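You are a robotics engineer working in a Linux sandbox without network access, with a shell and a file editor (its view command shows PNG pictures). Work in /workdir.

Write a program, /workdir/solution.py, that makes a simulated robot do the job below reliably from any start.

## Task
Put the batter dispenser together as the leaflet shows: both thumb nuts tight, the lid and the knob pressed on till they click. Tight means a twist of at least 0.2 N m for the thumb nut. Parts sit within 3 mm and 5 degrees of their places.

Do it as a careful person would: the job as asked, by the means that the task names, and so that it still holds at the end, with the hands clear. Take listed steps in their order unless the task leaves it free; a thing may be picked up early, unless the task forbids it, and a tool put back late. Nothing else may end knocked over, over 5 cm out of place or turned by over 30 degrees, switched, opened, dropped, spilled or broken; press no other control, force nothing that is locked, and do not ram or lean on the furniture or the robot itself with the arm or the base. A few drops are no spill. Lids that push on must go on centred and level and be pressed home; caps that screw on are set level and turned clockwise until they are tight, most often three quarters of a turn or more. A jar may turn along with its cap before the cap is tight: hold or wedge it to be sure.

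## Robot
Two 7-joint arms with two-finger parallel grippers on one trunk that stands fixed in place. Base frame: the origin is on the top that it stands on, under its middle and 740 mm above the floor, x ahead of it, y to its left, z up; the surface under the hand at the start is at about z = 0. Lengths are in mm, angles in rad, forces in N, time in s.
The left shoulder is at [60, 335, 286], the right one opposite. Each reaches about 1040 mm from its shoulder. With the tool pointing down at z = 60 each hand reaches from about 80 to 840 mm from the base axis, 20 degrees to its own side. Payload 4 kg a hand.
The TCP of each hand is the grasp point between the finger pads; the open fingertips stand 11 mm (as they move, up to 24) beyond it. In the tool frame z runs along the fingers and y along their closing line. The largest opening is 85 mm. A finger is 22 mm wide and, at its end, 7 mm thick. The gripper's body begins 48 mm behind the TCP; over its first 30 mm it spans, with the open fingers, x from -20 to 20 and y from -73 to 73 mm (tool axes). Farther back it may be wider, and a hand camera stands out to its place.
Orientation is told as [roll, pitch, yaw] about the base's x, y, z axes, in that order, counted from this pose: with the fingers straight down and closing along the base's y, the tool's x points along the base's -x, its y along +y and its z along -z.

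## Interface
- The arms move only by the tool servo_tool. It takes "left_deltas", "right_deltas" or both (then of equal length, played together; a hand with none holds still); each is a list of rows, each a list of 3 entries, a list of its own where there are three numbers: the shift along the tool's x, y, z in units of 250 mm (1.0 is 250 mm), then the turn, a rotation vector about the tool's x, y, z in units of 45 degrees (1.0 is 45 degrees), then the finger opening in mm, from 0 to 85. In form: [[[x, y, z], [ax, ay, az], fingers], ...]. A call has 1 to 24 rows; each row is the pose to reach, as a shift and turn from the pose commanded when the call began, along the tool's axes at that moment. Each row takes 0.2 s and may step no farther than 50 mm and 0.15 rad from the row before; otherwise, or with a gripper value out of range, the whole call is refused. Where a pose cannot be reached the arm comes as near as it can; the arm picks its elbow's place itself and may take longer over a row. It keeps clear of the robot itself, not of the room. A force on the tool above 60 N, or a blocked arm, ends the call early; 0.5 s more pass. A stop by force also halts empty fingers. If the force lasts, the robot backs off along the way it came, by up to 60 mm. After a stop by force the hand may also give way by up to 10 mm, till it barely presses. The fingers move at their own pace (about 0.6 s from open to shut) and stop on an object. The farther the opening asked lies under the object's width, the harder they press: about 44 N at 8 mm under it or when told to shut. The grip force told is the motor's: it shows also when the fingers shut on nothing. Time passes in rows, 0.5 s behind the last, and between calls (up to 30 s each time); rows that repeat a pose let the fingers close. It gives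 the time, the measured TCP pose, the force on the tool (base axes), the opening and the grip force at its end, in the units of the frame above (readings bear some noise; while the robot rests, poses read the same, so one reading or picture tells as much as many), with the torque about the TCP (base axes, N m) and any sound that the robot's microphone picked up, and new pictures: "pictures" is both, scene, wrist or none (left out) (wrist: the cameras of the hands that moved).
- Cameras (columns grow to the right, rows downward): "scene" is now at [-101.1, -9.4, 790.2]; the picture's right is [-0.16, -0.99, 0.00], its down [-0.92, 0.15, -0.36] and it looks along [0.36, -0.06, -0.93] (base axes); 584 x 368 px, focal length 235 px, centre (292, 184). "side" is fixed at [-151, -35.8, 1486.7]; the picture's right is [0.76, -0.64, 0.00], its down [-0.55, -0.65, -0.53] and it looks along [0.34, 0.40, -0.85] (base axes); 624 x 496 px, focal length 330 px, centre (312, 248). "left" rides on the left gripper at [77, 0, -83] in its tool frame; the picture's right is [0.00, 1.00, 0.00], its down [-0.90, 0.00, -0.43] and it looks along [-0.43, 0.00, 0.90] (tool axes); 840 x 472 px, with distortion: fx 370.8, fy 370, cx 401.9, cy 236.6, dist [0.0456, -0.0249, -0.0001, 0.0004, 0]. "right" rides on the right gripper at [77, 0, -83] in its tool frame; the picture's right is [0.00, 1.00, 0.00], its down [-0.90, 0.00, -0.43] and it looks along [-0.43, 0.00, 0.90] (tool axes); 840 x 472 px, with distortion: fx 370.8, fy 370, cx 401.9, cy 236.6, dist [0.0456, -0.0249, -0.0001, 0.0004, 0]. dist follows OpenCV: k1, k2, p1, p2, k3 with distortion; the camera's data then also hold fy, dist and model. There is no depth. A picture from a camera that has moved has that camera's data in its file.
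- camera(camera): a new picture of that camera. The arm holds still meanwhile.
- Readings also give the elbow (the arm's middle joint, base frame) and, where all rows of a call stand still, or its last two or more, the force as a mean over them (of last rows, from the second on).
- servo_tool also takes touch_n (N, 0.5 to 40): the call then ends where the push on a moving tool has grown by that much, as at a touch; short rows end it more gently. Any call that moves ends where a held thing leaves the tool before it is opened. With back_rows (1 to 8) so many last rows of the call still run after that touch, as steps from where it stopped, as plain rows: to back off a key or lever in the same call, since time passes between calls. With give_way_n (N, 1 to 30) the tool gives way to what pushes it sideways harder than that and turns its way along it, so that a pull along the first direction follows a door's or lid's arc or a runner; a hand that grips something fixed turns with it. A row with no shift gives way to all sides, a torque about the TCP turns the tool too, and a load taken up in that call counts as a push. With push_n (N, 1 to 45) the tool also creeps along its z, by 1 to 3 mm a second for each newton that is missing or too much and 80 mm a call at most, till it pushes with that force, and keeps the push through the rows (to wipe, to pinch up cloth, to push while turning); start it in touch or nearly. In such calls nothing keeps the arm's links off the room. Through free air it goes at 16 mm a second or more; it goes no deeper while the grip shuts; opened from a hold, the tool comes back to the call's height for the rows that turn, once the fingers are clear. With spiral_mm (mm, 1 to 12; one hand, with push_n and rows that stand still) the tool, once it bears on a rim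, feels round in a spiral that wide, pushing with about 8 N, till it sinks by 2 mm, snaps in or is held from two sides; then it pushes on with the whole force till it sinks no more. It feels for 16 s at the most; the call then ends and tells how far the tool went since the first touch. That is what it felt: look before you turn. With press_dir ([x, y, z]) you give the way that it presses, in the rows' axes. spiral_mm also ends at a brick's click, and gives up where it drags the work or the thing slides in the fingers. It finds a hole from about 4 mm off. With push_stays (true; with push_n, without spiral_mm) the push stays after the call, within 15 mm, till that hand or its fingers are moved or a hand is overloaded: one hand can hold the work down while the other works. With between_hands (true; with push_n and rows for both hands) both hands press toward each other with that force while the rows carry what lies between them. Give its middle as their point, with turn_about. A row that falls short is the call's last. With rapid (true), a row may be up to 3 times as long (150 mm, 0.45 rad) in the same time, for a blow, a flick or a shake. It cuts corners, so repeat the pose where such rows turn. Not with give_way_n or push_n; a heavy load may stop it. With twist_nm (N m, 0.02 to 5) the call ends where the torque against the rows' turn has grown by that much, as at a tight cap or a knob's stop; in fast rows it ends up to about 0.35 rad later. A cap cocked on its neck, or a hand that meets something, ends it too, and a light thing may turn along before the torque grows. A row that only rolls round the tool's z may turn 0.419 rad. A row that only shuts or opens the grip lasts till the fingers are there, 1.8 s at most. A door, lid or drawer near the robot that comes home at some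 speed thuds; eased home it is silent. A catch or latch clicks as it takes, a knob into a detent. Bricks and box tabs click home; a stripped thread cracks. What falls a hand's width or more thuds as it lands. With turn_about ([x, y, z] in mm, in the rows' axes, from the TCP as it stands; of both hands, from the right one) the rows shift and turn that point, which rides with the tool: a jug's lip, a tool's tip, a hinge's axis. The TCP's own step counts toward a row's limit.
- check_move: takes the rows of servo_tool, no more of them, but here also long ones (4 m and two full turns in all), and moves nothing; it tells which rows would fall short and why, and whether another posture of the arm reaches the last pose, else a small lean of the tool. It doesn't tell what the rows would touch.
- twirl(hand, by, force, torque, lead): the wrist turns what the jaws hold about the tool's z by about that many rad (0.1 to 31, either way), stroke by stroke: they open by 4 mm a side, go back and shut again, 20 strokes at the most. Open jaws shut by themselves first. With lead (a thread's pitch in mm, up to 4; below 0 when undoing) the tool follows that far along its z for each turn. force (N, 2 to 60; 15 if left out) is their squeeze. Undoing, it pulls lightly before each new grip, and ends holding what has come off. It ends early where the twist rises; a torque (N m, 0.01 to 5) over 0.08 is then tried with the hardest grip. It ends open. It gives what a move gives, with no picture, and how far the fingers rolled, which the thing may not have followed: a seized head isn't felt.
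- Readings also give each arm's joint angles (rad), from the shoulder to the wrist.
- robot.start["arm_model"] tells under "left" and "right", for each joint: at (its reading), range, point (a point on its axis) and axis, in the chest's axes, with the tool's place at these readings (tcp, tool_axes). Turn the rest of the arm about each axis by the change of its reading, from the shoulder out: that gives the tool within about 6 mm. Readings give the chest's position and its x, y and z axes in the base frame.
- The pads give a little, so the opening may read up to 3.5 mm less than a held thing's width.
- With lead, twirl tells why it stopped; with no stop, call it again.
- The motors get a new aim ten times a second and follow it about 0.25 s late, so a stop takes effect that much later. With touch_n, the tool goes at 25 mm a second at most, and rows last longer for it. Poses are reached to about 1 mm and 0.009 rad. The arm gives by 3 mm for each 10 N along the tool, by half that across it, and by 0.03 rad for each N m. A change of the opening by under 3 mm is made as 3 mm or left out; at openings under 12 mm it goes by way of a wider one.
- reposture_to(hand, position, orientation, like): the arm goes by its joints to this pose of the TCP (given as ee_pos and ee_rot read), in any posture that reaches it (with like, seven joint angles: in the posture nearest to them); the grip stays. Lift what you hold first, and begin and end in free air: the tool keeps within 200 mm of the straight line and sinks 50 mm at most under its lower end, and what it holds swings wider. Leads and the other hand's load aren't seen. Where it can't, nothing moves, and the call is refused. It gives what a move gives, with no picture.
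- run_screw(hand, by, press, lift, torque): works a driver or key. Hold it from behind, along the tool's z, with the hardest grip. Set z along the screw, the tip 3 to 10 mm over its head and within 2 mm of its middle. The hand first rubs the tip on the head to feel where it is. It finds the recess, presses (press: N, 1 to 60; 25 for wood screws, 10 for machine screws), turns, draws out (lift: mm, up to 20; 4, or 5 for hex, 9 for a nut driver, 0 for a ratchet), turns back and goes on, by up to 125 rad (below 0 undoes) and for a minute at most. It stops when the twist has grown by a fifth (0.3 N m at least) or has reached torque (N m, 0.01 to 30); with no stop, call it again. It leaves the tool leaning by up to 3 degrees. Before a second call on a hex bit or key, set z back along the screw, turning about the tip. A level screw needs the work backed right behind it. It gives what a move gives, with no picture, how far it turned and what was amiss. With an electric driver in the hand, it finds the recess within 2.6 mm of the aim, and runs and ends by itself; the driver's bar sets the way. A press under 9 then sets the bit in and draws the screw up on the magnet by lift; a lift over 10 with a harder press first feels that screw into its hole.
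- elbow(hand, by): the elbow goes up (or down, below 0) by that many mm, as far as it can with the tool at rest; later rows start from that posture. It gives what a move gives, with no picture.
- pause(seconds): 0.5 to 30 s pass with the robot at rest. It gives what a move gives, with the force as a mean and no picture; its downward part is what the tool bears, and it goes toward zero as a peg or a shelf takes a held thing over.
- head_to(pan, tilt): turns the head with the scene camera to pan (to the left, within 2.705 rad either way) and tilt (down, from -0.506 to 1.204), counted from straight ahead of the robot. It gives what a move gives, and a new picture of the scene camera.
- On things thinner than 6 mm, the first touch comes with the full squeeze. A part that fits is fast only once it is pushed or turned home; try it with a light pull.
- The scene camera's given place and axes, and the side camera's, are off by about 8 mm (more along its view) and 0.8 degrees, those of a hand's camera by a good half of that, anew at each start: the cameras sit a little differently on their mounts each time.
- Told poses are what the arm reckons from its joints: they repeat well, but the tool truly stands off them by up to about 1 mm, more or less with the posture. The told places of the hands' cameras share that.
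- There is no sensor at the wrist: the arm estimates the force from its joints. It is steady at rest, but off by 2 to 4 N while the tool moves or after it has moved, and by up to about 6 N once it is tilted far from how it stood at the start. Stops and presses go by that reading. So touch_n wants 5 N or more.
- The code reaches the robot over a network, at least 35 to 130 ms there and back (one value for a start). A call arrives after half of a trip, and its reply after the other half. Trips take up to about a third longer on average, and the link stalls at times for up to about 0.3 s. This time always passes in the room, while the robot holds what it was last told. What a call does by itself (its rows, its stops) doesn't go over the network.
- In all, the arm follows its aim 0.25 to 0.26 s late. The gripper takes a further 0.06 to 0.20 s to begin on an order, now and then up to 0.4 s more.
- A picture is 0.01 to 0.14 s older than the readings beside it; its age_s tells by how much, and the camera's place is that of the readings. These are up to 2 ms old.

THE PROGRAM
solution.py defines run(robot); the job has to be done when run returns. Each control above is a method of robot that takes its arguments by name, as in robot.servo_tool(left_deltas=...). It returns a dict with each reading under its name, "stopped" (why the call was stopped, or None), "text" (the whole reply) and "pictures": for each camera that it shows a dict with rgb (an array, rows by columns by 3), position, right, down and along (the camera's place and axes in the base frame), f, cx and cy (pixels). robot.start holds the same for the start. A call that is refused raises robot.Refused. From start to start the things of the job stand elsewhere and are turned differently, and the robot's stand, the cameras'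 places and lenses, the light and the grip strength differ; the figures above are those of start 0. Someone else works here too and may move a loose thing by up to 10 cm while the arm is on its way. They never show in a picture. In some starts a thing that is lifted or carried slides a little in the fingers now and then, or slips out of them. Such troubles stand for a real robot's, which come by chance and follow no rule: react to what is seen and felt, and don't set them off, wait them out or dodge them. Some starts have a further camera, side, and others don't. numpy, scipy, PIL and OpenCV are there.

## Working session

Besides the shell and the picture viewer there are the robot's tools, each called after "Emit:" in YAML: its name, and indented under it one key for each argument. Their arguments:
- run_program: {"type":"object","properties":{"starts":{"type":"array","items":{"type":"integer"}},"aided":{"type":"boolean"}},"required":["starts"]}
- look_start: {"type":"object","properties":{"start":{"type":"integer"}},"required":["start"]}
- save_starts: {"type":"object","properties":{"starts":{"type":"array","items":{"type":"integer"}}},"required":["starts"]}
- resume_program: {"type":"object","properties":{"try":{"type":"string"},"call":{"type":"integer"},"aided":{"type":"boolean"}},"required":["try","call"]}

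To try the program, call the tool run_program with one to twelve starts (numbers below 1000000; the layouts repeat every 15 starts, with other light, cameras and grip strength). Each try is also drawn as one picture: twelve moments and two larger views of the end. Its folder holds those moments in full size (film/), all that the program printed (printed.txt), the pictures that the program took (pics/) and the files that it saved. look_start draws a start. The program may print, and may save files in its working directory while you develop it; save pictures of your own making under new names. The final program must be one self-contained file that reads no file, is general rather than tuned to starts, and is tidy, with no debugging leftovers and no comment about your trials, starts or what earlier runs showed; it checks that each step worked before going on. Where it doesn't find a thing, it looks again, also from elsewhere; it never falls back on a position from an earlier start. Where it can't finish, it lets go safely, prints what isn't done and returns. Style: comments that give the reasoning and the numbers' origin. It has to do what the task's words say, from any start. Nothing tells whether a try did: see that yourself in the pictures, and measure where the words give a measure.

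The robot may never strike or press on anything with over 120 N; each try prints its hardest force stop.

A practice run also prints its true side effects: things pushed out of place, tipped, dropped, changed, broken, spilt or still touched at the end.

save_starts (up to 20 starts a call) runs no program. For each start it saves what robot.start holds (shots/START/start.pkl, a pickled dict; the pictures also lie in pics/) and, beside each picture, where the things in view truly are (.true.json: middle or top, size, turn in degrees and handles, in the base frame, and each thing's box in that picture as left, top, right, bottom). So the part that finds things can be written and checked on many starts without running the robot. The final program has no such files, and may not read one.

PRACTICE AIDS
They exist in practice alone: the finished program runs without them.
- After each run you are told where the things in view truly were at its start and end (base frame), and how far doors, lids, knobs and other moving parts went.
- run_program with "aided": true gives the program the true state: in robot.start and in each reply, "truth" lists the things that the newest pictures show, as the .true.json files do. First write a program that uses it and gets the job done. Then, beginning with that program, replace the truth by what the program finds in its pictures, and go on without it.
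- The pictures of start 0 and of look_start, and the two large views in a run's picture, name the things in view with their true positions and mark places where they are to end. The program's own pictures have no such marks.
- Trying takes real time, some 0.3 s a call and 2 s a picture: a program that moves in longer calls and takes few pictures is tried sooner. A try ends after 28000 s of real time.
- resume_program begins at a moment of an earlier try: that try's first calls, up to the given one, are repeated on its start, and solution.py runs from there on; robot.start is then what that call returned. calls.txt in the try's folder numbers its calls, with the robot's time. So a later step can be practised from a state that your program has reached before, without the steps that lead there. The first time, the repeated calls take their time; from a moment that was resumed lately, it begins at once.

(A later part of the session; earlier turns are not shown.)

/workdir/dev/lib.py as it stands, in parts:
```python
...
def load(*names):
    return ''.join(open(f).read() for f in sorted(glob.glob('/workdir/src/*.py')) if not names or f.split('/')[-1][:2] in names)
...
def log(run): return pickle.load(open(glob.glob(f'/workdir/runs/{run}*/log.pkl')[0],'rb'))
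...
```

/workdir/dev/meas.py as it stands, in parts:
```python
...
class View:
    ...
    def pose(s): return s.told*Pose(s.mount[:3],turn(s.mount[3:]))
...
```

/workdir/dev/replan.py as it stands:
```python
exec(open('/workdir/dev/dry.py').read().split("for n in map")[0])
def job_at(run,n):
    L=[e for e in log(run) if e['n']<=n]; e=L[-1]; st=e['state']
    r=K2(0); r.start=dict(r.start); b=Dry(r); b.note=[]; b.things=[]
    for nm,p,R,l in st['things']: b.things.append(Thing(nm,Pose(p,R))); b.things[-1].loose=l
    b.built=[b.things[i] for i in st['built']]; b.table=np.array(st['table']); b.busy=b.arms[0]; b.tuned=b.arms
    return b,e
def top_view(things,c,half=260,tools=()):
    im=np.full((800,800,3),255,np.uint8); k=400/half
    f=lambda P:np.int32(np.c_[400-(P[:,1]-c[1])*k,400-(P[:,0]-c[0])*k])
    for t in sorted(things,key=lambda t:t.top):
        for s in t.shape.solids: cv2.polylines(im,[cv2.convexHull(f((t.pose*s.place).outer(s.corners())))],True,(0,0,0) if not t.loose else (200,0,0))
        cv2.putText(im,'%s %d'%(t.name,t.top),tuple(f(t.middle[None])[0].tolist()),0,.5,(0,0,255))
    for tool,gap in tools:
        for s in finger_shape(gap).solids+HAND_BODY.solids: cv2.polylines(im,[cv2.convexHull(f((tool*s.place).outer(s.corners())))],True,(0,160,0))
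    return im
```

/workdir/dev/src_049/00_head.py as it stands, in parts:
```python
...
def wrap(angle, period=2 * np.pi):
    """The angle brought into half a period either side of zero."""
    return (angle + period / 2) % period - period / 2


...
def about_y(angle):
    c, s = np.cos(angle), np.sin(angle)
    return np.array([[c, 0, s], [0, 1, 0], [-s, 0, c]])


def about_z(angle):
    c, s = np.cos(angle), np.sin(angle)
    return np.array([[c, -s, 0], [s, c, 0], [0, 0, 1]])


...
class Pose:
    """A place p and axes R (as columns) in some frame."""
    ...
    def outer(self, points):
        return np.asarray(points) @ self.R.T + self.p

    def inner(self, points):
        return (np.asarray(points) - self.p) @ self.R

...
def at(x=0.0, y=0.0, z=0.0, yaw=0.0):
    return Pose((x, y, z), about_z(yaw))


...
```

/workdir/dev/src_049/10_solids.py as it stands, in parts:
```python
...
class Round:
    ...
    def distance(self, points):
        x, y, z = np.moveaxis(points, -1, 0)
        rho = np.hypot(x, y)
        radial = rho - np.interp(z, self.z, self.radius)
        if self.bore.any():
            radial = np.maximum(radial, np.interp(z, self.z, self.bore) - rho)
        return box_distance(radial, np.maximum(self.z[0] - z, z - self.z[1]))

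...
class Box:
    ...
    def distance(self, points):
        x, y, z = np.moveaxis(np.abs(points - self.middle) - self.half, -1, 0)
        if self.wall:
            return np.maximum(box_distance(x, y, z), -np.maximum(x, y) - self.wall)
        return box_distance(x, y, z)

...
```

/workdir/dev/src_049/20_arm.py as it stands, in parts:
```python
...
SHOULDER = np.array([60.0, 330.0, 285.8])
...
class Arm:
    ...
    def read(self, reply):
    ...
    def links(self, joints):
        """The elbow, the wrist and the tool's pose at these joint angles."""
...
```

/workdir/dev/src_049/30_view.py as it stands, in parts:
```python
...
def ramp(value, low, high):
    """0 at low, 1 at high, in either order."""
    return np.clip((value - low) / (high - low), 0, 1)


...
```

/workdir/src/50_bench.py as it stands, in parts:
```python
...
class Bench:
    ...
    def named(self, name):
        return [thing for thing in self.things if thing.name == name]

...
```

```bash
cd /workdir; ls -d runs/052_*; for s in 137 139 140; do ls runs/052_start$s 2>/dev/null | head; tail -3 runs/052_start$s/diag.txt 2>/dev/null | cut -c1-200; done; cat > /tmp/f.py <<'E'
import pickle,sys,numpy as np,glob
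for d in sys.argv[1:]:
    L=pickle.load(open(d+'/log.pkl','rb')); last={}
    for e in L:
        for t in e['truth'] or []:
            if t['name'] in('leaflet','dispenser stand','drying block','wooden rest'):
                c=np.r_[t['centre'][:2],t['yaw']]
                if t['name'] not in last: last[t['name']]=(c,e['n'])
                if np.abs(c-last[t['name']][0]).max()>0.9: print(d[-12:],t['name'],'calls',last[t['name']][1],'->',e['n'],e['tag'],np.round(c-last[t['name']][0],1)); last[t['name']]=(c,e['n'])
                else: last[t['name']]=(last[t['name']][0],e['n'])
E
python3 /tmp/f.py $(ls -d runs/052_start{118,130,135,136,138,141,142,143,144} runs/051_* runs/048_start11[2-6] runs/047_*); grep -n -B12 -A10 "isn't seated" runs/052_start136/diag.txt | cut -c1-210
```

```text
runs/052_start118
runs/052_start130
runs/052_start135
runs/052_start136
runs/052_start137
runs/052_start138
runs/052_start139
runs/052_start140
runs/052_start141
runs/052_start142
runs/052_start143
runs/052_start144
diag.txt
pics
printed.txt
solution.py
trace.txt
   [45] find nut 0.58 [405. -51.   9.] t0 | 0.34 [400. -60.   9.] t0 | 
   [45] find spring 0.59 [ 390. -185.   16.] t0 | 0.41 [ 143. -304.   16.] t0 | 
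   [78] find nozzle 0.56 [ 249. -277.   30.] t0 | 0.40 [ 249. -272.   30.] t0 | 
ck_40.pkl
diag.txt
pics
printed.txt
solution.py
trace.txt
   [67] take tray x1 sup 0.68 moved [ 0.4 -0.1  0.4] [0. 0. 0.] at [534.8 285.9   0.4]  err [ 1.8 -2.1  0.4]
   [67] confirm tray x3 sup 0.62/0.63 moved [ 0.1 -0.2 -0.1] [0. 0. 0.] at [534.4 285.9  -0.1]  err [ 1.4 -2.1 -0.1]
   [72] took tray left lean 0 gap 58.1
diag.txt
pics
printed.txt
solution.py
trace.txt
   [43] find nut 0.74 [758. 309.   9.] t0 | 0.70 [721. 379.   9.] t0 | 
   [43] find nut 0.70 [721. 379.   9.] t0 | 0.27 [713. 389.   9.] t0 | 
   [43] find spring 0.43 [ 85. -30.  16.] t0 | 0.38 [ 87. -41.  16.] t0 | 
047_start105 wooden rest calls 129 -> 139 set_in [ 1. -1.  0.]
047_start105 dispenser stand calls 205 -> 216 check_seated [ 0.  0. -1.]
047_start106 wooden rest calls 145 -> 154 set_in [-1.  0.  0.]
047_start107 wooden rest calls 126 -> 134 set_in [ 0. -1. -1.]
047_start108 wooden rest calls 151 -> 159 set_in [ 1. -1.  0.]
047_start108 dispenser stand calls 243 -> 252 check_seated [-1.  0.  1.]
047_start108 drying block calls 390 -> 402 set_in [ 0.  0. -1.]
047_start109 dispenser stand calls 170 -> 182 check_seated [0. 1. 0.]
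047_start109 dispenser stand calls 203 -> 207 set_in [ 0. -1.  0.]
047_start109 dispenser stand calls 207 -> 214 check_seated [ 0.  1. -1.]
047_start110 wooden rest calls 163 -> 173 set_in [-1.  0.  0.]
047_start110 dispenser stand calls 207 -> 218 check_seated [0. 1. 0.]
047_start110 dispenser stand calls 257 -> 268 check_seated [ 0. -1.  0.]
048_start112 wooden rest calls 146 -> 154 set_in [1. 0. 0.]
048_start112 dispenser stand calls 245 -> 256 check_seated [-1.  1.  0.]
048_start113 wooden rest calls 127 -> 137 set_in [1. 0. 0.]
048_start113 drying block calls 376 -> 388 set_in [0. 0. 1.]
048_start115 dispenser stand calls 180 -> 191 check_seated [1. 0. 0.]
048_start115 dispenser stand calls 214 -> 225 check_seated [-1.  0.  0.]
048_start116 wooden rest calls 151 -> 160 set_in [0. 1. 0.]
051_start118 wooden rest calls 198 -> 206 set_in [ 0. -1.  0.]
051_start118 dispenser stand calls 243 -> 254 check_seated [ 0. -1.  0.]
051_start118 drying block calls 497 -> 510 set_in [-1.  0.  0.]
051_start130 dispenser stand calls 166 -> 177 check_seated [0. 1. 0.]
051_start130 dispenser stand calls 199 -> 210 check_seated [ 0. -1.  0.]
052_start118 wooden rest calls 129 -> 138 set_in [ 0. -1.  0.]
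052_start118 dispenser stand calls 172 -> 184 check_seated [ 0. -1.  0.]
052_start118 dispenser stand calls 202 -> 214 check_seated [-1.  0.  1.]
052_start118 leaflet calls 460 -> 480 set_in [ 3. -4.  1.]
052_start136 wooden rest calls 162 -> 172 set_in [1. 0. 0.]
052_start136 dispenser stand calls 203 -> 215 check_seated [0. 1. 0.]
052_start136 dispenser stand calls 271 -> 283 check_seated [ 0. -1.  0.]
052_start138 wooden rest calls 125 -> 135 hunt [ -2.  32. -16.]
052_start138 wooden rest calls 148 -> 159 hunt [0. 2. 1.]
052_start138 dispenser stand calls 210 -> 222 check_seated [-1. -1.  0.]
052_start138 dispenser stand calls 264 -> 276 check_seated [0. 1. 1.]
052_start138 wooden rest calls 626 -> 639 hunt [0. 1. 0.]
052_start141 drying block calls 421 -> 433 set_in [ 0.  0. -1.]
052_start142 dispenser stand calls 263 -> 275 check_seated [ 0. -1.  0.]
052_start143 dispenser stand calls 219 -> 226 set_in [-1.  0.  0.]
052_start143 drying block calls 403 -> 412 set_in [ 0. -1.  0.]
052_start144 wooden rest calls 138 -> 147 set_in [-1. -1.  0.]
32-== step 1 grid call 95 t 214 real 843
33-   [101] confirm grid x2 sup 0.76/0.77 moved [ 0.8 -0.  -0.2] [0.  0.  0.2] at [717.2 328.6  -0.2]  err [-0.8  0.6 -0.2]
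34-   [102] take grid x1 sup 0.82 moved [ 0.2 -0.  -0.2] [0. 0. 0.] at [717.3 328.6  -0.2]  err [-0.7  0.6 -0.2]
35-   [102] confirm grid x3 sup 0.78/0.78 moved [ 0.   0.  -0.1] [ 0.  0. -0.] at [717.2 328.6  -0.1]  err [-0.8  0.6 -0.1]
36-   [107] took grid left lean 0 gap 18.4
37-   [112] check_load grid x1 sup 0.74/0.65 moved [-0.  -0.1 -1.6] [-0.  -0.1  0. ] at [512.   98.  118.1]  err [-0.   0.9 -0.9]
38-   [113] check_load grid x1 sup 0.74/0.64 moved [-0.  -0.   0.1] [0.  0.1 0. ] at [369.6 251.8 117.8]  err [-0.4 -0.2 -0.2]
39-   [113] sight_base tray x2 sup 0.68 moved [-0.3  0.   0.2] [0.  0.  0.1] at [425.7 161.4  15.9]  err [-0.3  0.4 -0.1]
40-   [116] check_load grid x1 sup 0.50/0.62 moved [ -0.1  -0.4 -23.9] [ 0.3 -4.8  0. ] at [424.7 161.1  15.4] tilt 4.9 err [ -0.4   1.  -20.7] truetilt 4
41-   [116] sight_base tray x3 sup 0.63 moved [ 0.  -0.   0.2] [ 0.   0.  -0.1] at [425.7 161.4  15.9]  err [-0.3  0.4 -0.1]
42-   [122] set in, over seat by [-0.1  0.1 -2.9]
43-   [126] confirm grid x2 sup 0.36/0.70 moved [-2.4 -2.2  6.8] [-5.7  6.  -0.2] at [421.9 157.8  26.6] tilt 8.3 err [-0.7  0.1 -0.5] truetilt 8
44:   [126] check_seated raised Trouble: the grid isn't seated
45-== step 1 grid call 128 t 278 real 886
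46-   [131] confirm grid x2 sup 0.74/0.74 moved [-0.1 -0.3  0.2] [ 0. -0. -0.] at [421.8 157.5  26.8] tilt 8.3 err [-0.8 -0.2 -0.3] truetilt 8
47-   [132] take grid x1 sup 0.81 moved [ 0.6 -0.1  0.3] [0. 0. 0.] at [422.4 157.3  27.2] tilt 8.3 err [-0.1 -0.3  0. ] truetilt 8
48-   [132] confirm grid x3 sup 0.66/0.67 moved [ 0.2 -0.1 -0.1] [ 0. -0. -0.] at [422.  157.4  26.7] tilt 8.3 err [-0.6 -0.2 -0.4] truetilt 8
49-   [139] took grid left lean 5 gap 18.4
50-   [141] check_load grid x1 sup 0.78/0.58 moved [-0.2 -0.  -0.2] [-0. -0.  0.] at [511.7  98.2 119.5]  err [-0.4  0.1 -0.5]
51-   [142] check_load grid x1 sup 0.78/0.78 moved [0.  0.1 0.1] [ 0.  -0.  -0.1] at [369.4 252.5 119.8]  err [ 0.3  0.5 -0.2]
52-   [142] sight_base tray x2 sup 0.67 moved [0.  0.1 0.1] [0.  0.  0.1] at [425.7 161.4  15.8]  err [-0.3  0.4 -0.2]
53-   [145] check_load grid x1 sup 0.78/0.78 moved [-0.  -0.   0.3] [-0.   0.1  0. ] at [425.6 161.9  39.2]  err [-0.3 -0.1  0.2]
54-   [145] sight_base tray x3 sup 0.62 moved [-0.1  0.   0.1] [0. 0. 0.] at [425.6 161.5  15.8]  err [-0.4  0.5 -0.2]
```

```bash
cd /workdir; sed -n '458,482p' runs/052_start118/trace.txt | cut -c1-190; grep -A14 "== step 12" runs/052_start118/diag.txt | cut -c1-180; for s in 137 139 140; do tail -1 runs/052_start$s/trace.txt | cut -c1-120; cat runs/052_start$s/printed.txt; done; grep -E "== step 2|raised|took|NOTE|check_load bridge" runs/052_start138/diag.txt | sed -n 4,30p | cut -c1-170
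```

```text
458 servo_tool l press 1260.9 [413.9, 197.3, 295.7] [0.0, -0.347, -2.953] [0.262, 0.41, 0.035, 1.433, -0.152, 1.618, -0.398] [0.0, -0.3, -2.3] 38.8
459 servo_tool l check_seated 1262.7 [390.6, 238.9, 304.9] [-0.002, -0.003, -2.953] [0.3, 0.101, 0.038, 1.759, -0.003, 1.285, -0.449] [-1.4, 0.4, -1.7] 38.8
460 servo_tool l check_seated 1266.1 [408.2, 150.1, 306.5] [-0.002, -0.002, -2.953] [0.44, 0.215, -0.04, 1.618, 0.009, 1.312, -0.672] [-2.4, 1.0, -1.4] 38.8
461 servo_tool l take 1269.0 [408.1, 150.4, 306.6] [0.0, -0.002, -2.953] [0.44, 0.213, -0.04, 1.618, 0.007, 1.311, -0.67] [-2.5, 0.9, -1.5] 42.0
462 reposture_to l take 1270.2 [408.1, 150.4, 306.6] [0.0, -0.002, -2.953] [0.44, 0.213, -0.04, 1.618, 0.007, 1.311, -0.67] [-2.5, 0.9, -1.5] 42.0
463 reposture_to l take 1274.3 [820.1, 330.6, 144.9] [0.005, 0.199, -3.136] [-0.005, 1.152, -0.005, 0.447, 0.0, 1.344, 0.0] [-1.3, -1.6, -0.9] 42.0
464 reposture_to l take 1275.6 [820.4, 330.5, 103.0] [0.005, 0.199, -3.136] [-0.005, 1.173, -0.005, 0.532, 0.0, 1.237, 0.0] [-1.1, -0.1, 0.5] 42.0
465 servo_tool l take 1276.8 [820.2, 329.2, 102.7] [-0.004, 0.199, 3.135] [0.0, 1.171, -0.002, 0.538, 0.005, 1.234, 0.003] [-1.3, -0.2, -0.8] 42.0
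466 servo_tool l take 1278.8 [819.3, 420.2, 102.0] [-0.003, 0.199, -3.138] [-0.133, 1.194, -0.016, 0.49, -0.005, 1.258, 0.126] [-0.9, -0.7, -4.0] 42.0
467 servo_tool l take 1280.4 [837.4, 372.7, 75.5] [0.003, 0.204, 3.14] [-0.065, 1.281, -0.009, 0.38, -0.007, 1.279, 0.066] [-0.5, 0.2, -1.0] 42.0
468 servo_tool l take 1281.7 [837.6, 372.1, 74.4] [0.003, 0.204, 3.14] [-0.065, 1.281, -0.01, 0.384, -0.009, 1.274, 0.066] [0.1, -0.3, -0.7] 42.0
469 servo_tool l take 1282.7 [837.4, 372.5, 73.1] [-0.007, 0.199, 3.138] [-0.059, 1.29, -0.003, 0.365, -0.003, 1.288, 0.063] [0.5, 0.0, -0.3] 42.0
470 servo_tool l take 1284.9 [837.5, 372.4, 38.6] [0.002, 0.201, -3.136] [-0.063, 1.314, -0.007, 0.422, -0.007, 1.206, 0.058] [-0.1, -1.0, -0.9] 42.0
471 servo_tool l take 1285.9 [837.4, 371.3, 38.7] [0.0, 0.195, 3.138] [-0.061, 1.321, -0.007, 0.403, -0.007, 1.222, 0.065] [-0.1, 0.4, -0.9] 42.0
472 servo_tool l take 1286.9 [836.4, 373.9, 36.7] [-0.002, 0.201, -3.134] [-0.063, 1.311, -0.005, 0.433, -0.005, 1.199, 0.058] [-0.3, 0.4, -0.3] 42.0
473 servo_tool l take 1287.8 [837.8, 372.2, 39.4] [-0.002, 0.204, 3.14] [-0.061, 1.309, -0.005, 0.431, -0.005, 1.197, 0.063] [0.2, 1.7, -1.0] 42.0
474 servo_tool l take 1289.0 [837.6, 371.8, 39.9] [0.002, 0.204, 3.135] [-0.063, 1.307, -0.01, 0.435, -0.007, 1.197, 0.072] [0.3, 1.7, -0.4] 27.2
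475 servo_tool l take 1290.5 [838.0, 371.6, 68.4] [0.002, 0.204, 3.135] [-0.063, 1.288, -0.009, 0.386, -0.007, 1.265, 0.07] [0.4, 1.0, -1.3] 27.2
476 reposture_to l take 1295.7 [521.0, 286.6, 68.6] [0.0, 0.201, 2.986] [0.077, 0.585, -0.005, 1.99, -0.033, 0.368, 0.103] [-1.1, 0.6, 1.0] 27.2
477 reposture_to l set_in 1298.2 [520.6, 286.7, 169.0] [0.0, 0.201, 2.988] [0.082, 0.391, 0.002, 1.88, -0.024, 0.67, 0.093] [-2.6, -2.2, -2.7] 27.2
478 reposture_to l set_in 1300.5 [404.8, 244.4, 338.4] [-0.004, 0.201, 2.806] [0.147, -0.031, -0.073, 1.81, -0.024, 1.162, 0.124] [-3.1, -0.8, -1.8] 27.2
479 reposture_to l set_in 1301.7 [405.3, 244.6, 312.9] [-0.004, 0.201, 2.806] [0.145, -0.014, -0.075, 1.876, -0.024, 1.08, 0.124] [-1.1, 0.2, -3.0] 27.2
480 servo_tool l set_in 1302.9 [405.2, 244.5, 312.6] [-0.004, 0.201, 2.806] [0.145, -0.014, -0.075, 1.876, -0.024, 1.079, 0.124] [-0.9, 0.3, -3.4] 27.2
481 servo_tool l set_in 1304.9 [376.4, 160.6, 313.9] [0.014, 0.199, 2.81] [0.281, -0.002, -0.223, 1.861, 0.023, 1.086, -0.18] [-0.4, 0.0, -1.0] 27.2
482 servo_tool l set_in 1306.6 [405.5, 196.7, 313.4] [-0.003, 0.195, 2.805] [0.216, 0.026, -0.161, 1.834, 0.017, 1.087, -0.047] [-0.8, -0.3, 0.0] 27.2
== step 12 knob call 460 t 1266 real 1614
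   [466] confirm knob x2 sup 0.86/0.86 moved [ 2.1 -2.7  0.5] [0. 0. 0.] at [840.4 372.3   0.5]  err [0.4 0.3 0.5]
   [467] NOTE the left upper arm leant on something, up to 32 N | z 75.5 F [-0.5, 0.2, -1.0] M [-0.11, 0.07, -0.11] gap 42.0
   [467] NOTE hardest press of base, trunk or arm so far: 32 N | z 75.5 F [-0.5, 0.2, -1.0] M [-0.11, 0.07, -0.11] gap 42.0
   [467] take knob x1 sup 0.76 moved [ 0.  -0.1  0. ] [0. 0. 0.] at [840.4 372.2   0.5]  err [0.4 0.2 0.5]
   [467] confirm knob x3 sup 0.83/0.83 moved [ 0. -0.  0.] [0. 0. 0.] at [840.4 372.3   0.5]  err [0.4 0.3 0.5]
   [468] NOTE the left upper arm leant on something, up to 30 N | z 74.4 F [0.1, -0.3, -0.7] M [0.02, 0.18, -0.09] gap 42.0
   [468] NOTE hardest press of base, trunk or arm so far: 32 N | z 74.4 F [0.1, -0.3, -0.7] M [0.02, 0.18, -0.09] gap 42.0
   [469] NOTE the left upper arm leant on something, up to 34 N | z 73.1 F [0.5, 0.0, -0.3] M [0.0, 0.21, -0.11] gap 42.0
   [469] NOTE hardest press of base, trunk or arm so far: 34 N | z 73.1 F [0.5, 0.0, -0.3] M [0.0, 0.21, -0.11] gap 42.0
   [470] NOTE the left upper arm leant on something, up to 43 N | z 38.6 F [-0.1, -1.0, -0.9] M [0.23, 0.1, -0.01] gap 42.0
   [470] NOTE hardest press of base, trunk or arm so far: 43 N | z 38.6 F [-0.1, -1.0, -0.9] M [0.23, 0.1, -0.01] gap 42.0
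   [471] NOTE the left upper arm leant on something, up to 46 N | z 38.7 F [-0.1, 0.4, -0.9] M [0.0, 0.12, -0.08] gap 42.0
   [471] NOTE hardest press of base, trunk or arm so far: 46 N | z 38.7 F [-0.1, 0.4, -0.9] M [0.0, 0.12, -0.08] gap 42.0
   [472] NOTE the left upper arm leant on something, up to 46 N | z 36.7 F [-0.3, 0.4, -0.3] M [0.04, 0.11, -0.08] gap 42.0
78 servo_tool l take_stock 179.8 [97.6, 31.4, 378.6] [0.005, 0.298, 1.693] [1.154, -0.251, -0.194, 1.876, -0.087, 1.216,
77 servo_tool l set_in 192.1 [411.8, 142.1, 145.5] [-0.002, -0.002, -2.473] [0.485, 0.417, -0.002, 1.908, 0.002, 0.819, 
63 servo_tool l take_stock 159.2 [717.1, 569.2, 391.1] [0.0, 0.705, -2.8] [-0.361, 0.459, -0.01, 1.229, -0.003, 0.749, 0
   [114] NOTE stopped in row 5 (left hand): the force on the tool changed by as much as was asked | z 60.1 F [-1.4, 1.4, 1.2] M [-0.13, -0.24, -0.1] gap 18.5
== step 2 bridge call 118 t 278 real 909
   [130] took bridge left lean 0 gap 54.0
   [132] NOTE stopped (left hand): the held thing left the tool | z 77.7 F [-0.4, -0.2, -0.3] M [-0.15, -0.09, -0.16] gap 0.0
   [132] set_in raised Slipped: it left the fingers
== step 2 bridge call 134 t 307 real 926
   [142] take raised Trouble: the bridge lies otherwise than planned for
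== step 2 bridge call 144 t 329 real 943
   [153] took bridge left lean 0 gap 54.0
   [156] NOTE stopped (left hand): the held thing left the tool | z 107.8 F [-0.6, 1.1, -1.2] M [-0.16, -0.05, -0.08] gap 0.0
   [156] set_in raised Slipped: it left the fingers
== step 2 bridge call 158 t 352 real 959
   [173] took bridge left lean 0 gap 54.0
   [175] check_load bridge x1 sup 0.33/0.61 moved [ 0.5  0.5 -3.6] [ 0.3 -1.6  0.2] at [508.9 106.4 115.6] tilt 1.5 err [ 0.  -0.7  0.6]
   [179] check_load bridge x1 sup 0.57/0.57 moved [ 0.1 -0.1  0.1] [-0.   0.  -0.1] at [362.5  74.7 116.2] tilt 1.5 err [-0.5 -0.4  0.2]
   [182] check_load bridge x1 sup 0.66/0.66 moved [ 0.2  0.  -0.2] [ 0.   0.1 -0. ] at [403.5 103.6  99.7]  err [-0.5 -0.4 -0.3] truetilt 2
   [188] NOTE stopped in row 6 (left hand): the force on the tool changed by as much as was asked | z 98.4 F [1.0, 3.2, -3.6] M [-0.44, 0.09, 0.1] gap 54.0
   [204] took nut left lean 0 gap 25.7
   [215] NOTE stopped in row 5 (left hand): the force on the tool changed by as much as was asked | z 122.9 F [-0.9, 1.2, 0.5] M [-0.21, -0.4, -0.12] gap 25.7
   [216] NOTE fingers rolled: 16.406 | z 119.9 F [-0.6, 1.6, 0.1] M [-0.34, -0.13, -0.17] gap 38.4
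   [216] NOTE strokes: 6 | z 119.9 F [-0.6, 1.6, 0.1] M [-0.34, -0.13, -0.17] gap 38.4
   [217] NOTE fingers rolled: 15.708 | z 116.3 F [-0.8, 2.2, 1.2] M [-0.34, -0.09, 0.01] gap 37.2
   [217] NOTE strokes: 6 | z 116.3 F [-0.8, 2.2, 1.2] M [-0.34, -0.09, 0.01] gap 37.2
   [218] NOTE fingers rolled: 5.847 | z 115.9 F [1.0, 2.5, -0.5] M [-0.35, 0.22, 0.02] gap 36.0
   [218] NOTE strokes: 4 | z 115.9 F [1.0, 2.5, -0.5] M [-0.35, 0.22, 0.02] gap 36.0
   [218] NOTE stopped: the twist at the wrist rose to the torque asked for | z 115.9 F [1.0, 2.5, -0.5] M [-0.35, 0.22, 0.02] gap 36.0
   [239] took nut left lean 5 gap 25.7
```

```bash
cd /workdir; grep -l "leant\|hardest press" runs/*/diag.txt; grep -h "leant\|hardest press" runs/*/diag.txt | sed 's/\[[0-9]*\]//; s/|.*//' | sort | uniq -c | sort -rn | head -20; grep -h NOTE runs/0[45]*/diag.txt | sed 's/\[[0-9]*\]//; s/|.*//; s/[0-9.]\+/#/g' | sort | uniq -c | sort -rn; cat > /tmp/g.py <<'E'
exec(open('/workdir/dev/replan.py').read())
import ast,re
b,e=job_at('052_start118',466); arm=b.arms[0]
lf=b.named('leaflet')[0]; print(lf.pose.p,np.degrees(lf.pose.yaw),lf.top)
for l in open('/workdir/runs/052_start118/trace.txt'):
    n=int(l.split()[0])
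    if 462<n<478:
        j=np.array(ast.literal_eval(re.findall(r'\[[^\]]*\]',l)[2])); el,wr,tool=arm.links(j)
        P=np.linspace(arm.shoulder,el,43); d=lf.distance(P); i=d.argmin()
        print(n,j[:2],'min dist of axis %.0f at %d mm from shoulder'%(d[i],i*10),np.round(P[i]),'in leaflet frame',np.round(lf.pose.inner(P[i])))
E
python3 /tmp/g.py
```

```text
runs/052_start118/diag.txt
     29     NOTE hardest press of base, trunk or arm so far: 46 N 
      2     NOTE the left upper arm leant on something, up to 46 N 
      2     NOTE hardest press of base, trunk or arm so far: 32 N 
      1     NOTE the left upper arm leant on something, up to 44 N 
      1     NOTE the left upper arm leant on something, up to 43 N 
      1     NOTE the left upper arm leant on something, up to 42 N 
      1     NOTE the left upper arm leant on something, up to 41 N 
      1     NOTE the left upper arm leant on something, up to 34 N 
      1     NOTE the left upper arm leant on something, up to 33 N 
      1     NOTE the left upper arm leant on something, up to 32 N 
      1     NOTE the left upper arm leant on something, up to 30 N 
      1     NOTE hardest press of base, trunk or arm so far: 43 N 
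      1     NOTE hardest press of base, trunk or arm so far: 34 N 
    227     NOTE stopped in row # (left hand): the force on the tool changed by as much as was asked 
    141     NOTE strokes: # 
    141     NOTE fingers rolled: # 
     67     NOTE stops so far: #, the hardest at # N 
     50     NOTE stopped in row # (right hand): the force on the tool changed by as much as was asked 
     47     NOTE stopped: the twist at the wrist rose to the torque asked for 
     44     NOTE heard: snap 
     33     NOTE hardest press of base, trunk or arm so far: # N 
     10     NOTE the left upper arm leant on something, up to # N 
      6     NOTE stopped (left hand): the held thing left the tool 
      3     NOTE stopped in row # (right hand): the force on the tool passed its limit at # N (the readings are from after the stop) 
      3     NOTE stopped in row # (left hand): the held thing left the tool 
      3     NOTE right hand out of reach, approached as far as the arm can: row # (row #: joint # at its end (# is at the shoulder); short by # mm and # rad) 
      3     NOTE heard: thud 
      2     NOTE stopped (right hand): the held thing left the tool 
      1     NOTE stopped in row # (right hand): the held thing left the tool 
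      1     NOTE stopped (right hand): the force on the tool passed its limit at # N (the readings are from after the stop) 
      1     NOTE left hand out of reach, approached as far as the arm can: row # (row #: the arm can't take that pose from this posture; short by # mm and # rad) 
      1     NOTE heard: thud, thud 
[299.37 486.94   0.  ] 37.61677041047733 265.317778236512
463 [-0.01  1.15] min dist of axis 81 at 30 mm from shoulder [ 87. 330. 298.] in leaflet frame [-264.    5.  298.]
464 [-0.01  1.17] min dist of axis 81 at 30 mm from shoulder [ 88. 330. 297.] in leaflet frame [-263.    5.  297.]
465 [0.   1.17] min dist of axis 81 at 30 mm from shoulder [ 88. 330. 297.] in leaflet frame [-263.    5.  297.]
466 [-0.13  1.19] min dist of axis 77 at 40 mm from shoulder [ 97. 335. 301.] in leaflet frame [-253.    3.  301.]
467 [-0.07  1.28] min dist of axis 78 at 40 mm from shoulder [ 98. 332. 297.] in leaflet frame [-254.    0.  297.]
468 [-0.07  1.28] min dist of axis 78 at 40 mm from shoulder [ 98. 332. 297.] in leaflet frame [-254.    0.  297.]
469 [-0.06  1.29] min dist of axis 78 at 40 mm from shoulder [ 98. 332. 297.] in leaflet frame [-254.    0.  297.]
470 [-0.06  1.31] min dist of axis 77 at 40 mm from shoulder [ 99. 332. 296.] in leaflet frame [-253.    0.  296.]
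471 [-0.06  1.32] min dist of axis 77 at 40 mm from shoulder [ 99. 332. 296.] in leaflet frame [-253.    0.  296.]
472 [-0.06  1.31] min dist of axis 77 at 40 mm from shoulder [ 99. 332. 296.] in leaflet frame [-253.    0.  296.]
473 [-0.06  1.31] min dist of axis 78 at 40 mm from shoulder [ 99. 332. 296.] in leaflet frame [-253.    0.  296.]
474 [-0.06  1.31] min dist of axis 77 at 40 mm from shoulder [ 99. 332. 296.] in leaflet frame [-253.    0.  296.]
475 [-0.06  1.29] min dist of axis 78 at 40 mm from shoulder [ 98. 332. 297.] in leaflet frame [-253.    0.  297.]
476 [0.08 0.58] min dist of axis 85 at 0 mm from shoulder [ 60. 330. 286.] in leaflet frame [-285.   22.  286.]
477 [0.08 0.39] min dist of axis 85 at 0 mm from shoulder [ 60. 330. 286.] in leaflet frame [-285.   22.  286.]
```

View /workdir/runs/052_start118/film.png

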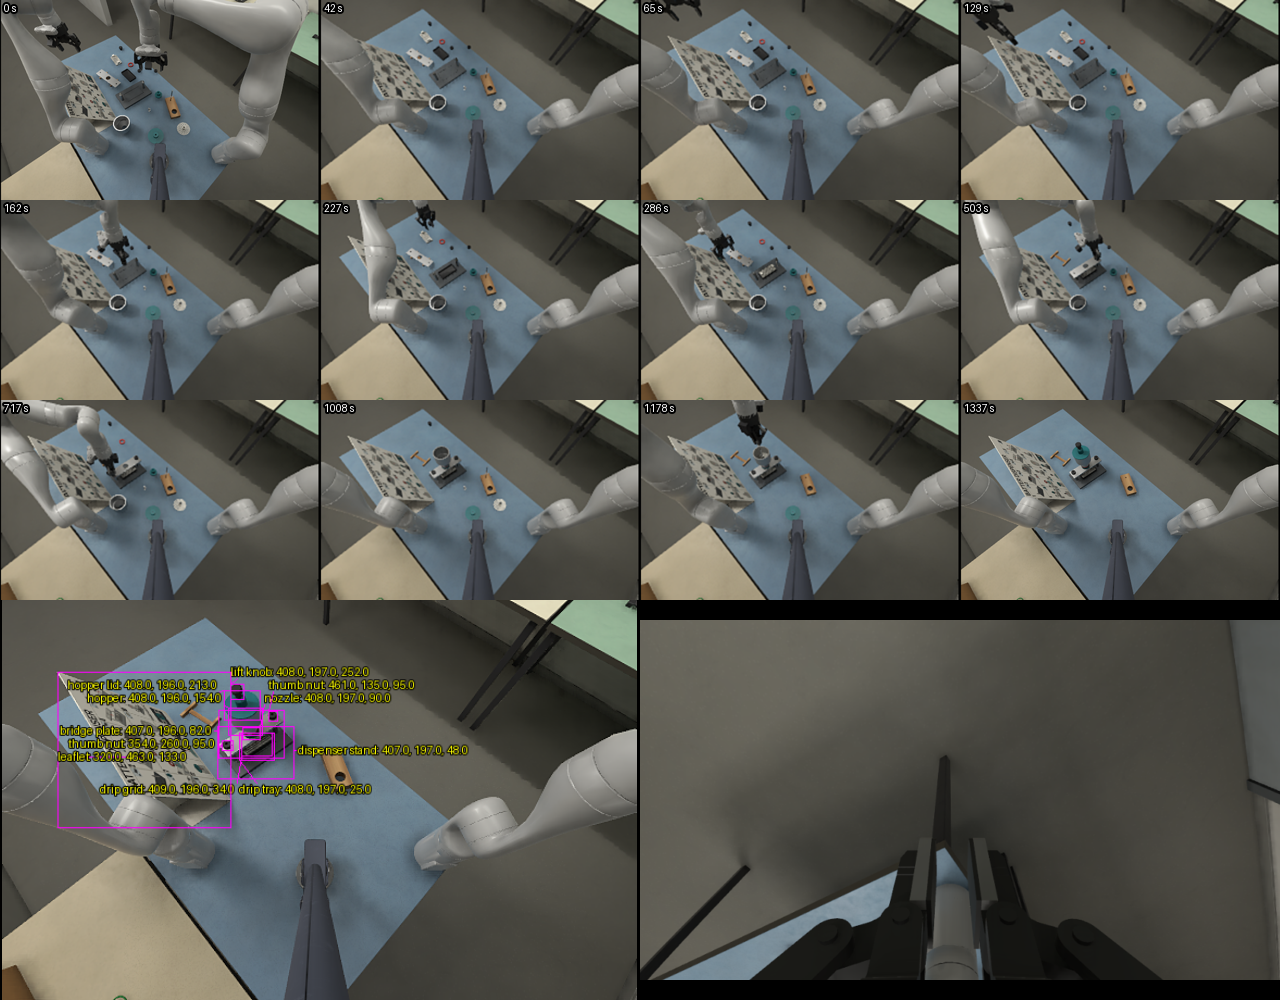

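```bash
cd /workdir; cat > /tmp/h.py <<'E'
exec(open('/workdir/dev/lib.py').read())
import ast,re
for d in sorted(glob.glob('/workdir/runs/04[78]_*')+glob.glob('/workdir/runs/05[12]_*')):
    try: L=log(d.split('/')[-1])
    except Exception: continue
    t=next((t for e in L for t in e['truth'] or [] if t['name']=='leaflet'),None)
    if not t: continue
    st=[e['state'] for e in L if e['state'] and e['state']['built']][0]; n,p,R,_=[x for x in st['things'] if x[0]=='leaflet'][0]; est=Pose(p,R)
    tp=at(*t['centre'][:2],0,np.radians(t['yaw']))
    if d.endswith('105'): print({k:v for k,v in t.items()})
    off=tp.inner(est.p)
    edge=(tp*at(0,18+0)).outer(np.c_[np.linspace(-210,210,85),np.full(85,58),np.full(85,264)])
    best=[]
    for l in open(d+'/trace.txt'):
        if l.split()[2]!='l': continue
        j=np.array(ast.literal_eval(re.findall(r'\[[^\]]*\]',l)[2])); ax=about_z(-j[0])@about_y(j[1])
        q=(edge-SHOULDER)@ax  # below, lateral, along
        offs=30*ramp(q[:,2],210,40); dist=np.sqrt(q[:,0]**2+(q[:,1]-offs)**2+np.minimum(q[:,2],0)**2); i=dist.argmin()
        best.append((round(dist[i]),int(l.split()[0]),np.round(q[i]).tolist(),j[:2].tolist()))
    best.sort(); print(d[-12:],'lay',int(d[-3:])%15,'est off',np.round(off[:2]),round(np.degrees(wrap(est.yaw-tp.yaw)),1),'corner',np.round(edge[0]),best[0],'maxq2',max(b[3][1] for b in best))
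    if d.endswith('118'): print('     ',[b for b in sorted(best,key=lambda b:b[1]) if b[0]<best[0][0]+5][::3])
E
python3 /tmp/h.py
```

```text
{'name': 'leaflet', 'centre': [442.0, 546.0, 133.0], 'size': [420.0, 193.0, 265.0], 'yaw': 44.0, 'tilt': 0, 'foot_top_z': [0.0, 265.0]}
047_start105 lay 0 est off [-6. -0.] -0.1 corner [238. 455. 264.] (144, 70, [87.0, 123.0, 158.0], [-0.01, 1.187]) maxq2 1.187
047_start106 lay 1 est off [-1. -0.] 0.1 corner [196. 406. 264.] (85, 233, [65.0, 70.0, 125.0], [-0.042, 1.244]) maxq2 1.244
047_start107 lay 2 est off [-123.   -0.] -0.0 corner [169. 438. 264.] (104, 481, [56.0, 108.0, 96.0], [0.002, 1.243]) maxq2 1.253
047_start108 lay 3 est off [-3.  5.] -178.9 corner [153. 437. 264.] (101, 232, [52.0, 111.0, 74.0], [0.044, 1.203]) maxq2 1.215
047_start109 lay 4 est off [2. 1.] 0.3 corner [101. 408. 264.] (61, 98, [49.0, 67.0, 37.0], [-0.232, 1.005]) maxq2 1.005
047_start110 lay 5 est off [0. 0.] 0.3 corner [169. 437. 264.] (106, 196, [72.0, 99.0, 94.0], [-0.073, 1.105]) maxq2 1.194
048_start111 lay 6 est off [ 0. -1.] 0.4 corner [ 49. 434. 264.] (78, 1, [-8.0, 104.0, -22.0], [-0.021, 0.066]) maxq2 1.052
048_start112 lay 7 est off [-4.  3.] 0.5 corner [138. 452. 264.] (105, 110, [70.0, 102.0, 78.0], [-0.222, 1.051]) maxq2 1.178
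048_start113 lay 8 est off [ 0. -0.] 0.4 corner [142. 479. 264.] (132, 95, [66.0, 138.0, 78.0], [-0.122, 1.084]) maxq2 1.147
048_start114 lay 9 est off [3. 1.] 0.3 corner [200. 451. 264.] (99, 502, [67.0, 84.0, 153.0], [-0.246, 1.29]) maxq2 1.29
048_start115 lay 10 est off [-90.  -1.] -0.0 corner [  92. -157.  264.] (79, 20, [78.0, 19.0, 3.0], [1.281, 0.321]) maxq2 0.661
048_start116 lay 11 est off [7. 0.] -0.4 corner [208. 442. 264.] (131, 119, [114.0, 79.0, 125.0], [-0.209, 0.963]) maxq2 1.019
051_start118 lay 13 est off [-0.  1.] 0.4 corner [105. 398. 264.] (53, 598, [40.0, 64.0, 37.0], [-0.08, 1.15]) maxq2 1.15
      [(56, 23, [-13.0, 81.0, -19.0], [0.675, -0.255]), (56, 33, [1.0, 81.0, -22.0], [0.648, 0.276]), (57, 71, [-11.0, 79.0, -27.0], [0.819, 0.328]), (56, 90, [-6.0, 81.0, -21.0], [0.593, -0.25]), (56, 99, [5.0, 81.0, -21.0], [0.602, 0.279]), (57, 120, [26.0, 79.0, -14.0], [0.337, 0.335]), (56, 123, [10.0, 81.0, -20.0], [0.522, 0.243]), (56, 127, [13.0, 81.0, -19.0], [0.499, 0.318]), (56, 131, [22.0, 80.0, -16.0], [0.393, 0.335]), (56, 134, [23.0, 79.0, -15.0], [0.382, 0.332]), (57, 148, [31.0, 77.0, -9.0], [0.283, 0.443]), (56, 152, [26.0, 79.0, -9.0], [0.379, 0.578]), (56, 155, [26.0, 79.0, -9.0], [0.379, 0.583]), (57, 158, [27.0, 79.0, -8.0], [0.363, 0.592]), (57, 161, [31.0, 78.0, -10.0], [0.288, 0.433]), (56, 164, [16.0, 80.0, -18.0], [0.457, 0.284]), (57, 171, [44.0, 66.0, 27.0], [-0.033, 0.988]), (57, 174, [44.0, 66.0, 27.0], [-0.031, 0.991]), (57, 192, [23.0, 79.0, -16.0], [0.363, 0.286]), (57, 208, [27.0, 79.0, -13.0], [0.333, 0.387]), (57, 211, [28.0, 78.0, -11.0], [0.323, 0.429]), (57, 214, [28.0, 78.0, -11.0], [0.325, 0.429]), (57, 217, [28.0, 78.0, -10.0], [0.328, 0.475]), (56, 221, [19.0, 80.0, -16.0], [0.433, 0.36]), (57, 224, [30.0, 78.0, -3.0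], [0.332, 0.724]), (57, 231, [34.0, 77.0, 8.0], [0.248, 0.916]), (57, 234, [34.0, 77.0, 8.0], [0.248, 0.915]), (56, 242, [22.0, 80.0, -12.0], [0.429, 0.534]), (56, 245, [23.0, 80.0, -12.0], [0.417, 0.539]), (56, 248, [22.0, 80.0, -12.0], [0.428, 0.548]), (56, 278, [22.0, 80.0, -13.0], [0.412, 0.482]), (56, 281, [3.0, 81.0, -22.0], [0.646, 0.342]), (56, 289, [11.0, 81.0, -19.0], [0.529, 0.33]), (56, 292, [-1.0, 81.0, -22.0], [0.525, -0.251]), (57, 463, [25.0, 79.0, -13.0], [0.354, 0.391]), (56, 478, [-2.0, 81.0, -22.0], [0.628, 0.063]), (56, 481, [11.0, 80.0, -21.0], [0.461, 0.054]), (56, 484, [10.0, 81.0, -20.0], [0.518, 0.215]), (56, 487, [10.0, 81.0, -20.0], [0.52, 0.218]), (56, 490, [12.0, 81.0, -19.0], [0.506, 0.291]), (56, 493, [15.0, 80.0, -20.0], [0.424, 0.098]), (57, 497, [-6.0, 78.0, -29.0], [0.84, 0.543]), (57, 500, [-5.0, 78.0, -30.0], [0.85, 0.597]), (57, 503, [-5.0, 78.0, -30.0], [0.841, 0.6]), (56, 506, [-4.0, 80.0, -24.0], [0.716, 0.279]), (56, 509, [11.0, 81.0, -21.0], [0.478, 0.117]), (56, 512, [18.0, 80.0, -19.0], [0.394, 0.145]), (56, 515, [19.0, 80.0, -19.0], [0.391, 0.161]), (56, 518, [19.0, 80.0, -19.0], [0.391, 0.155]), (56, 521, [21.0, 79.0, -18.0], [0.384, 0.22]), (57, 524, [25.0, 78.0, -20.0], [0.29, 0.056]), (56, 527, [13.0, 80.0, -21.0], [0.443, 0.065]), (56, 530, [3.0, 81.0, -22.0], [0.635, 0.328]), (57, 534, [-3.0, 79.0, -28.0], [0.801, 0.569]), (57, 537, [-3.0, 79.0, -28.0], [0.801, 0.571]), (56, 540, [5.0, 81.0, -22.0], [0.529, 0.042]), (57, 543, [18.0, 79.0, -21.0], [0.368, 0.045]), (56, 546, [16.0, 80.0, -19.0], [0.433, 0.173]), (56, 549, [15.0, 80.0, -19.0], [0.44, 0.178]), (56, 552, [17.0, 80.0, -18.0], [0.431, 0.244]), (57, 555, [24.0, 79.0, -17.0], [0.344, 0.216]), (56, 558, [11.0, 81.0, -20.0], [0.508, 0.216]), (57, 561, [-12.0, 78.0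, -29.0], [0.869, 0.422]), (57, 574, [29.0, 78.0, -7.0], [0.332, 0.576]), (56, 590, [18.0, 80.0, -18.0], [0.422, 0.236]), (57, 593, [43.0, 67.0, 26.0], [-0.009, 0.988]), (55, 596, [47.0, 60.0, 36.0], [-0.161, 1.038]), (53, 599, [40.0, 64.0, 37.0], [-0.08, 1.15]), (53, 602, [40.0, 64.0, 36.0], [-0.077, 1.147]), (57, 626, [27.0, 77.0, -18.0], [0.286, 0.138])]
051_start130 lay 10 est off [-91.  -0.] 0.1 corner [  92. -157.  264.] (79, 19, [78.0, 18.0, 4.0], [1.269, 0.328]) maxq2 0.538
052_start118 lay 13 est off [-2. 27.] -0.4 corner [105. 398. 264.] (48, 470, [34.0, 65.0, 42.0], [-0.063, 1.314]) maxq2 1.321
      [(51, 466, [40.0, 61.0, 42.0], [-0.133, 1.194]), (49, 469, [34.0, 65.0, 41.0], [-0.059, 1.29]), (48, 472, [34.0, 65.0, 42.0], [-0.063, 1.311]), (49, 475, [35.0, 65.0, 41.0], [-0.063, 1.288])]
052_start130 lay 10 est off [-2.  2.] 0.9 corner [  92. -157.  264.] (68, 331, [63.0, 1.0, 51.0], [1.044, 0.955]) maxq2 0.955
052_start135 lay 0 est off [-6.  1.] -0.2 corner [238. 455. 264.] (143, 69, [87.0, 123.0, 158.0], [-0.01, 1.189]) maxq2 1.189
052_start136 lay 1 est off [-5.  3.] 1.1 corner [196. 406. 264.] (90, 224, [67.0, 77.0, 120.0], [0.007, 1.222]) maxq2 1.223
052_start138 lay 3 est off [-1.  2.] -0.1 corner [153. 437. 264.] (99, 251, [50.0, 109.0, 78.0], [0.024, 1.237]) maxq2 1.274
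052_start141 lay 6 est off [-2. 10.] 0.8 corner [ 49. 434. 264.] (78, 16, [4.0, 104.0, -23.0], [-0.197, -0.257]) maxq2 1.129
052_start142 lay 7 est off [-2. -1.] 0.3 corner [139. 452. 264.] (103, 583, [55.0, 110.0, 80.0], [-0.134, 1.189]) maxq2 1.192
052_start143 lay 8 est off [11.  6.] -178.4 corner [142. 479. 264.] (132, 101, [65.0, 138.0, 78.0], [-0.122, 1.094]) maxq2 1.145
052_start144 lay 9 est off [3. 1.] 0.4 corner [200. 451. 264.] (100, 472, [67.0, 84.0, 152.0], [-0.241, 1.288]) maxq2 1.292
```

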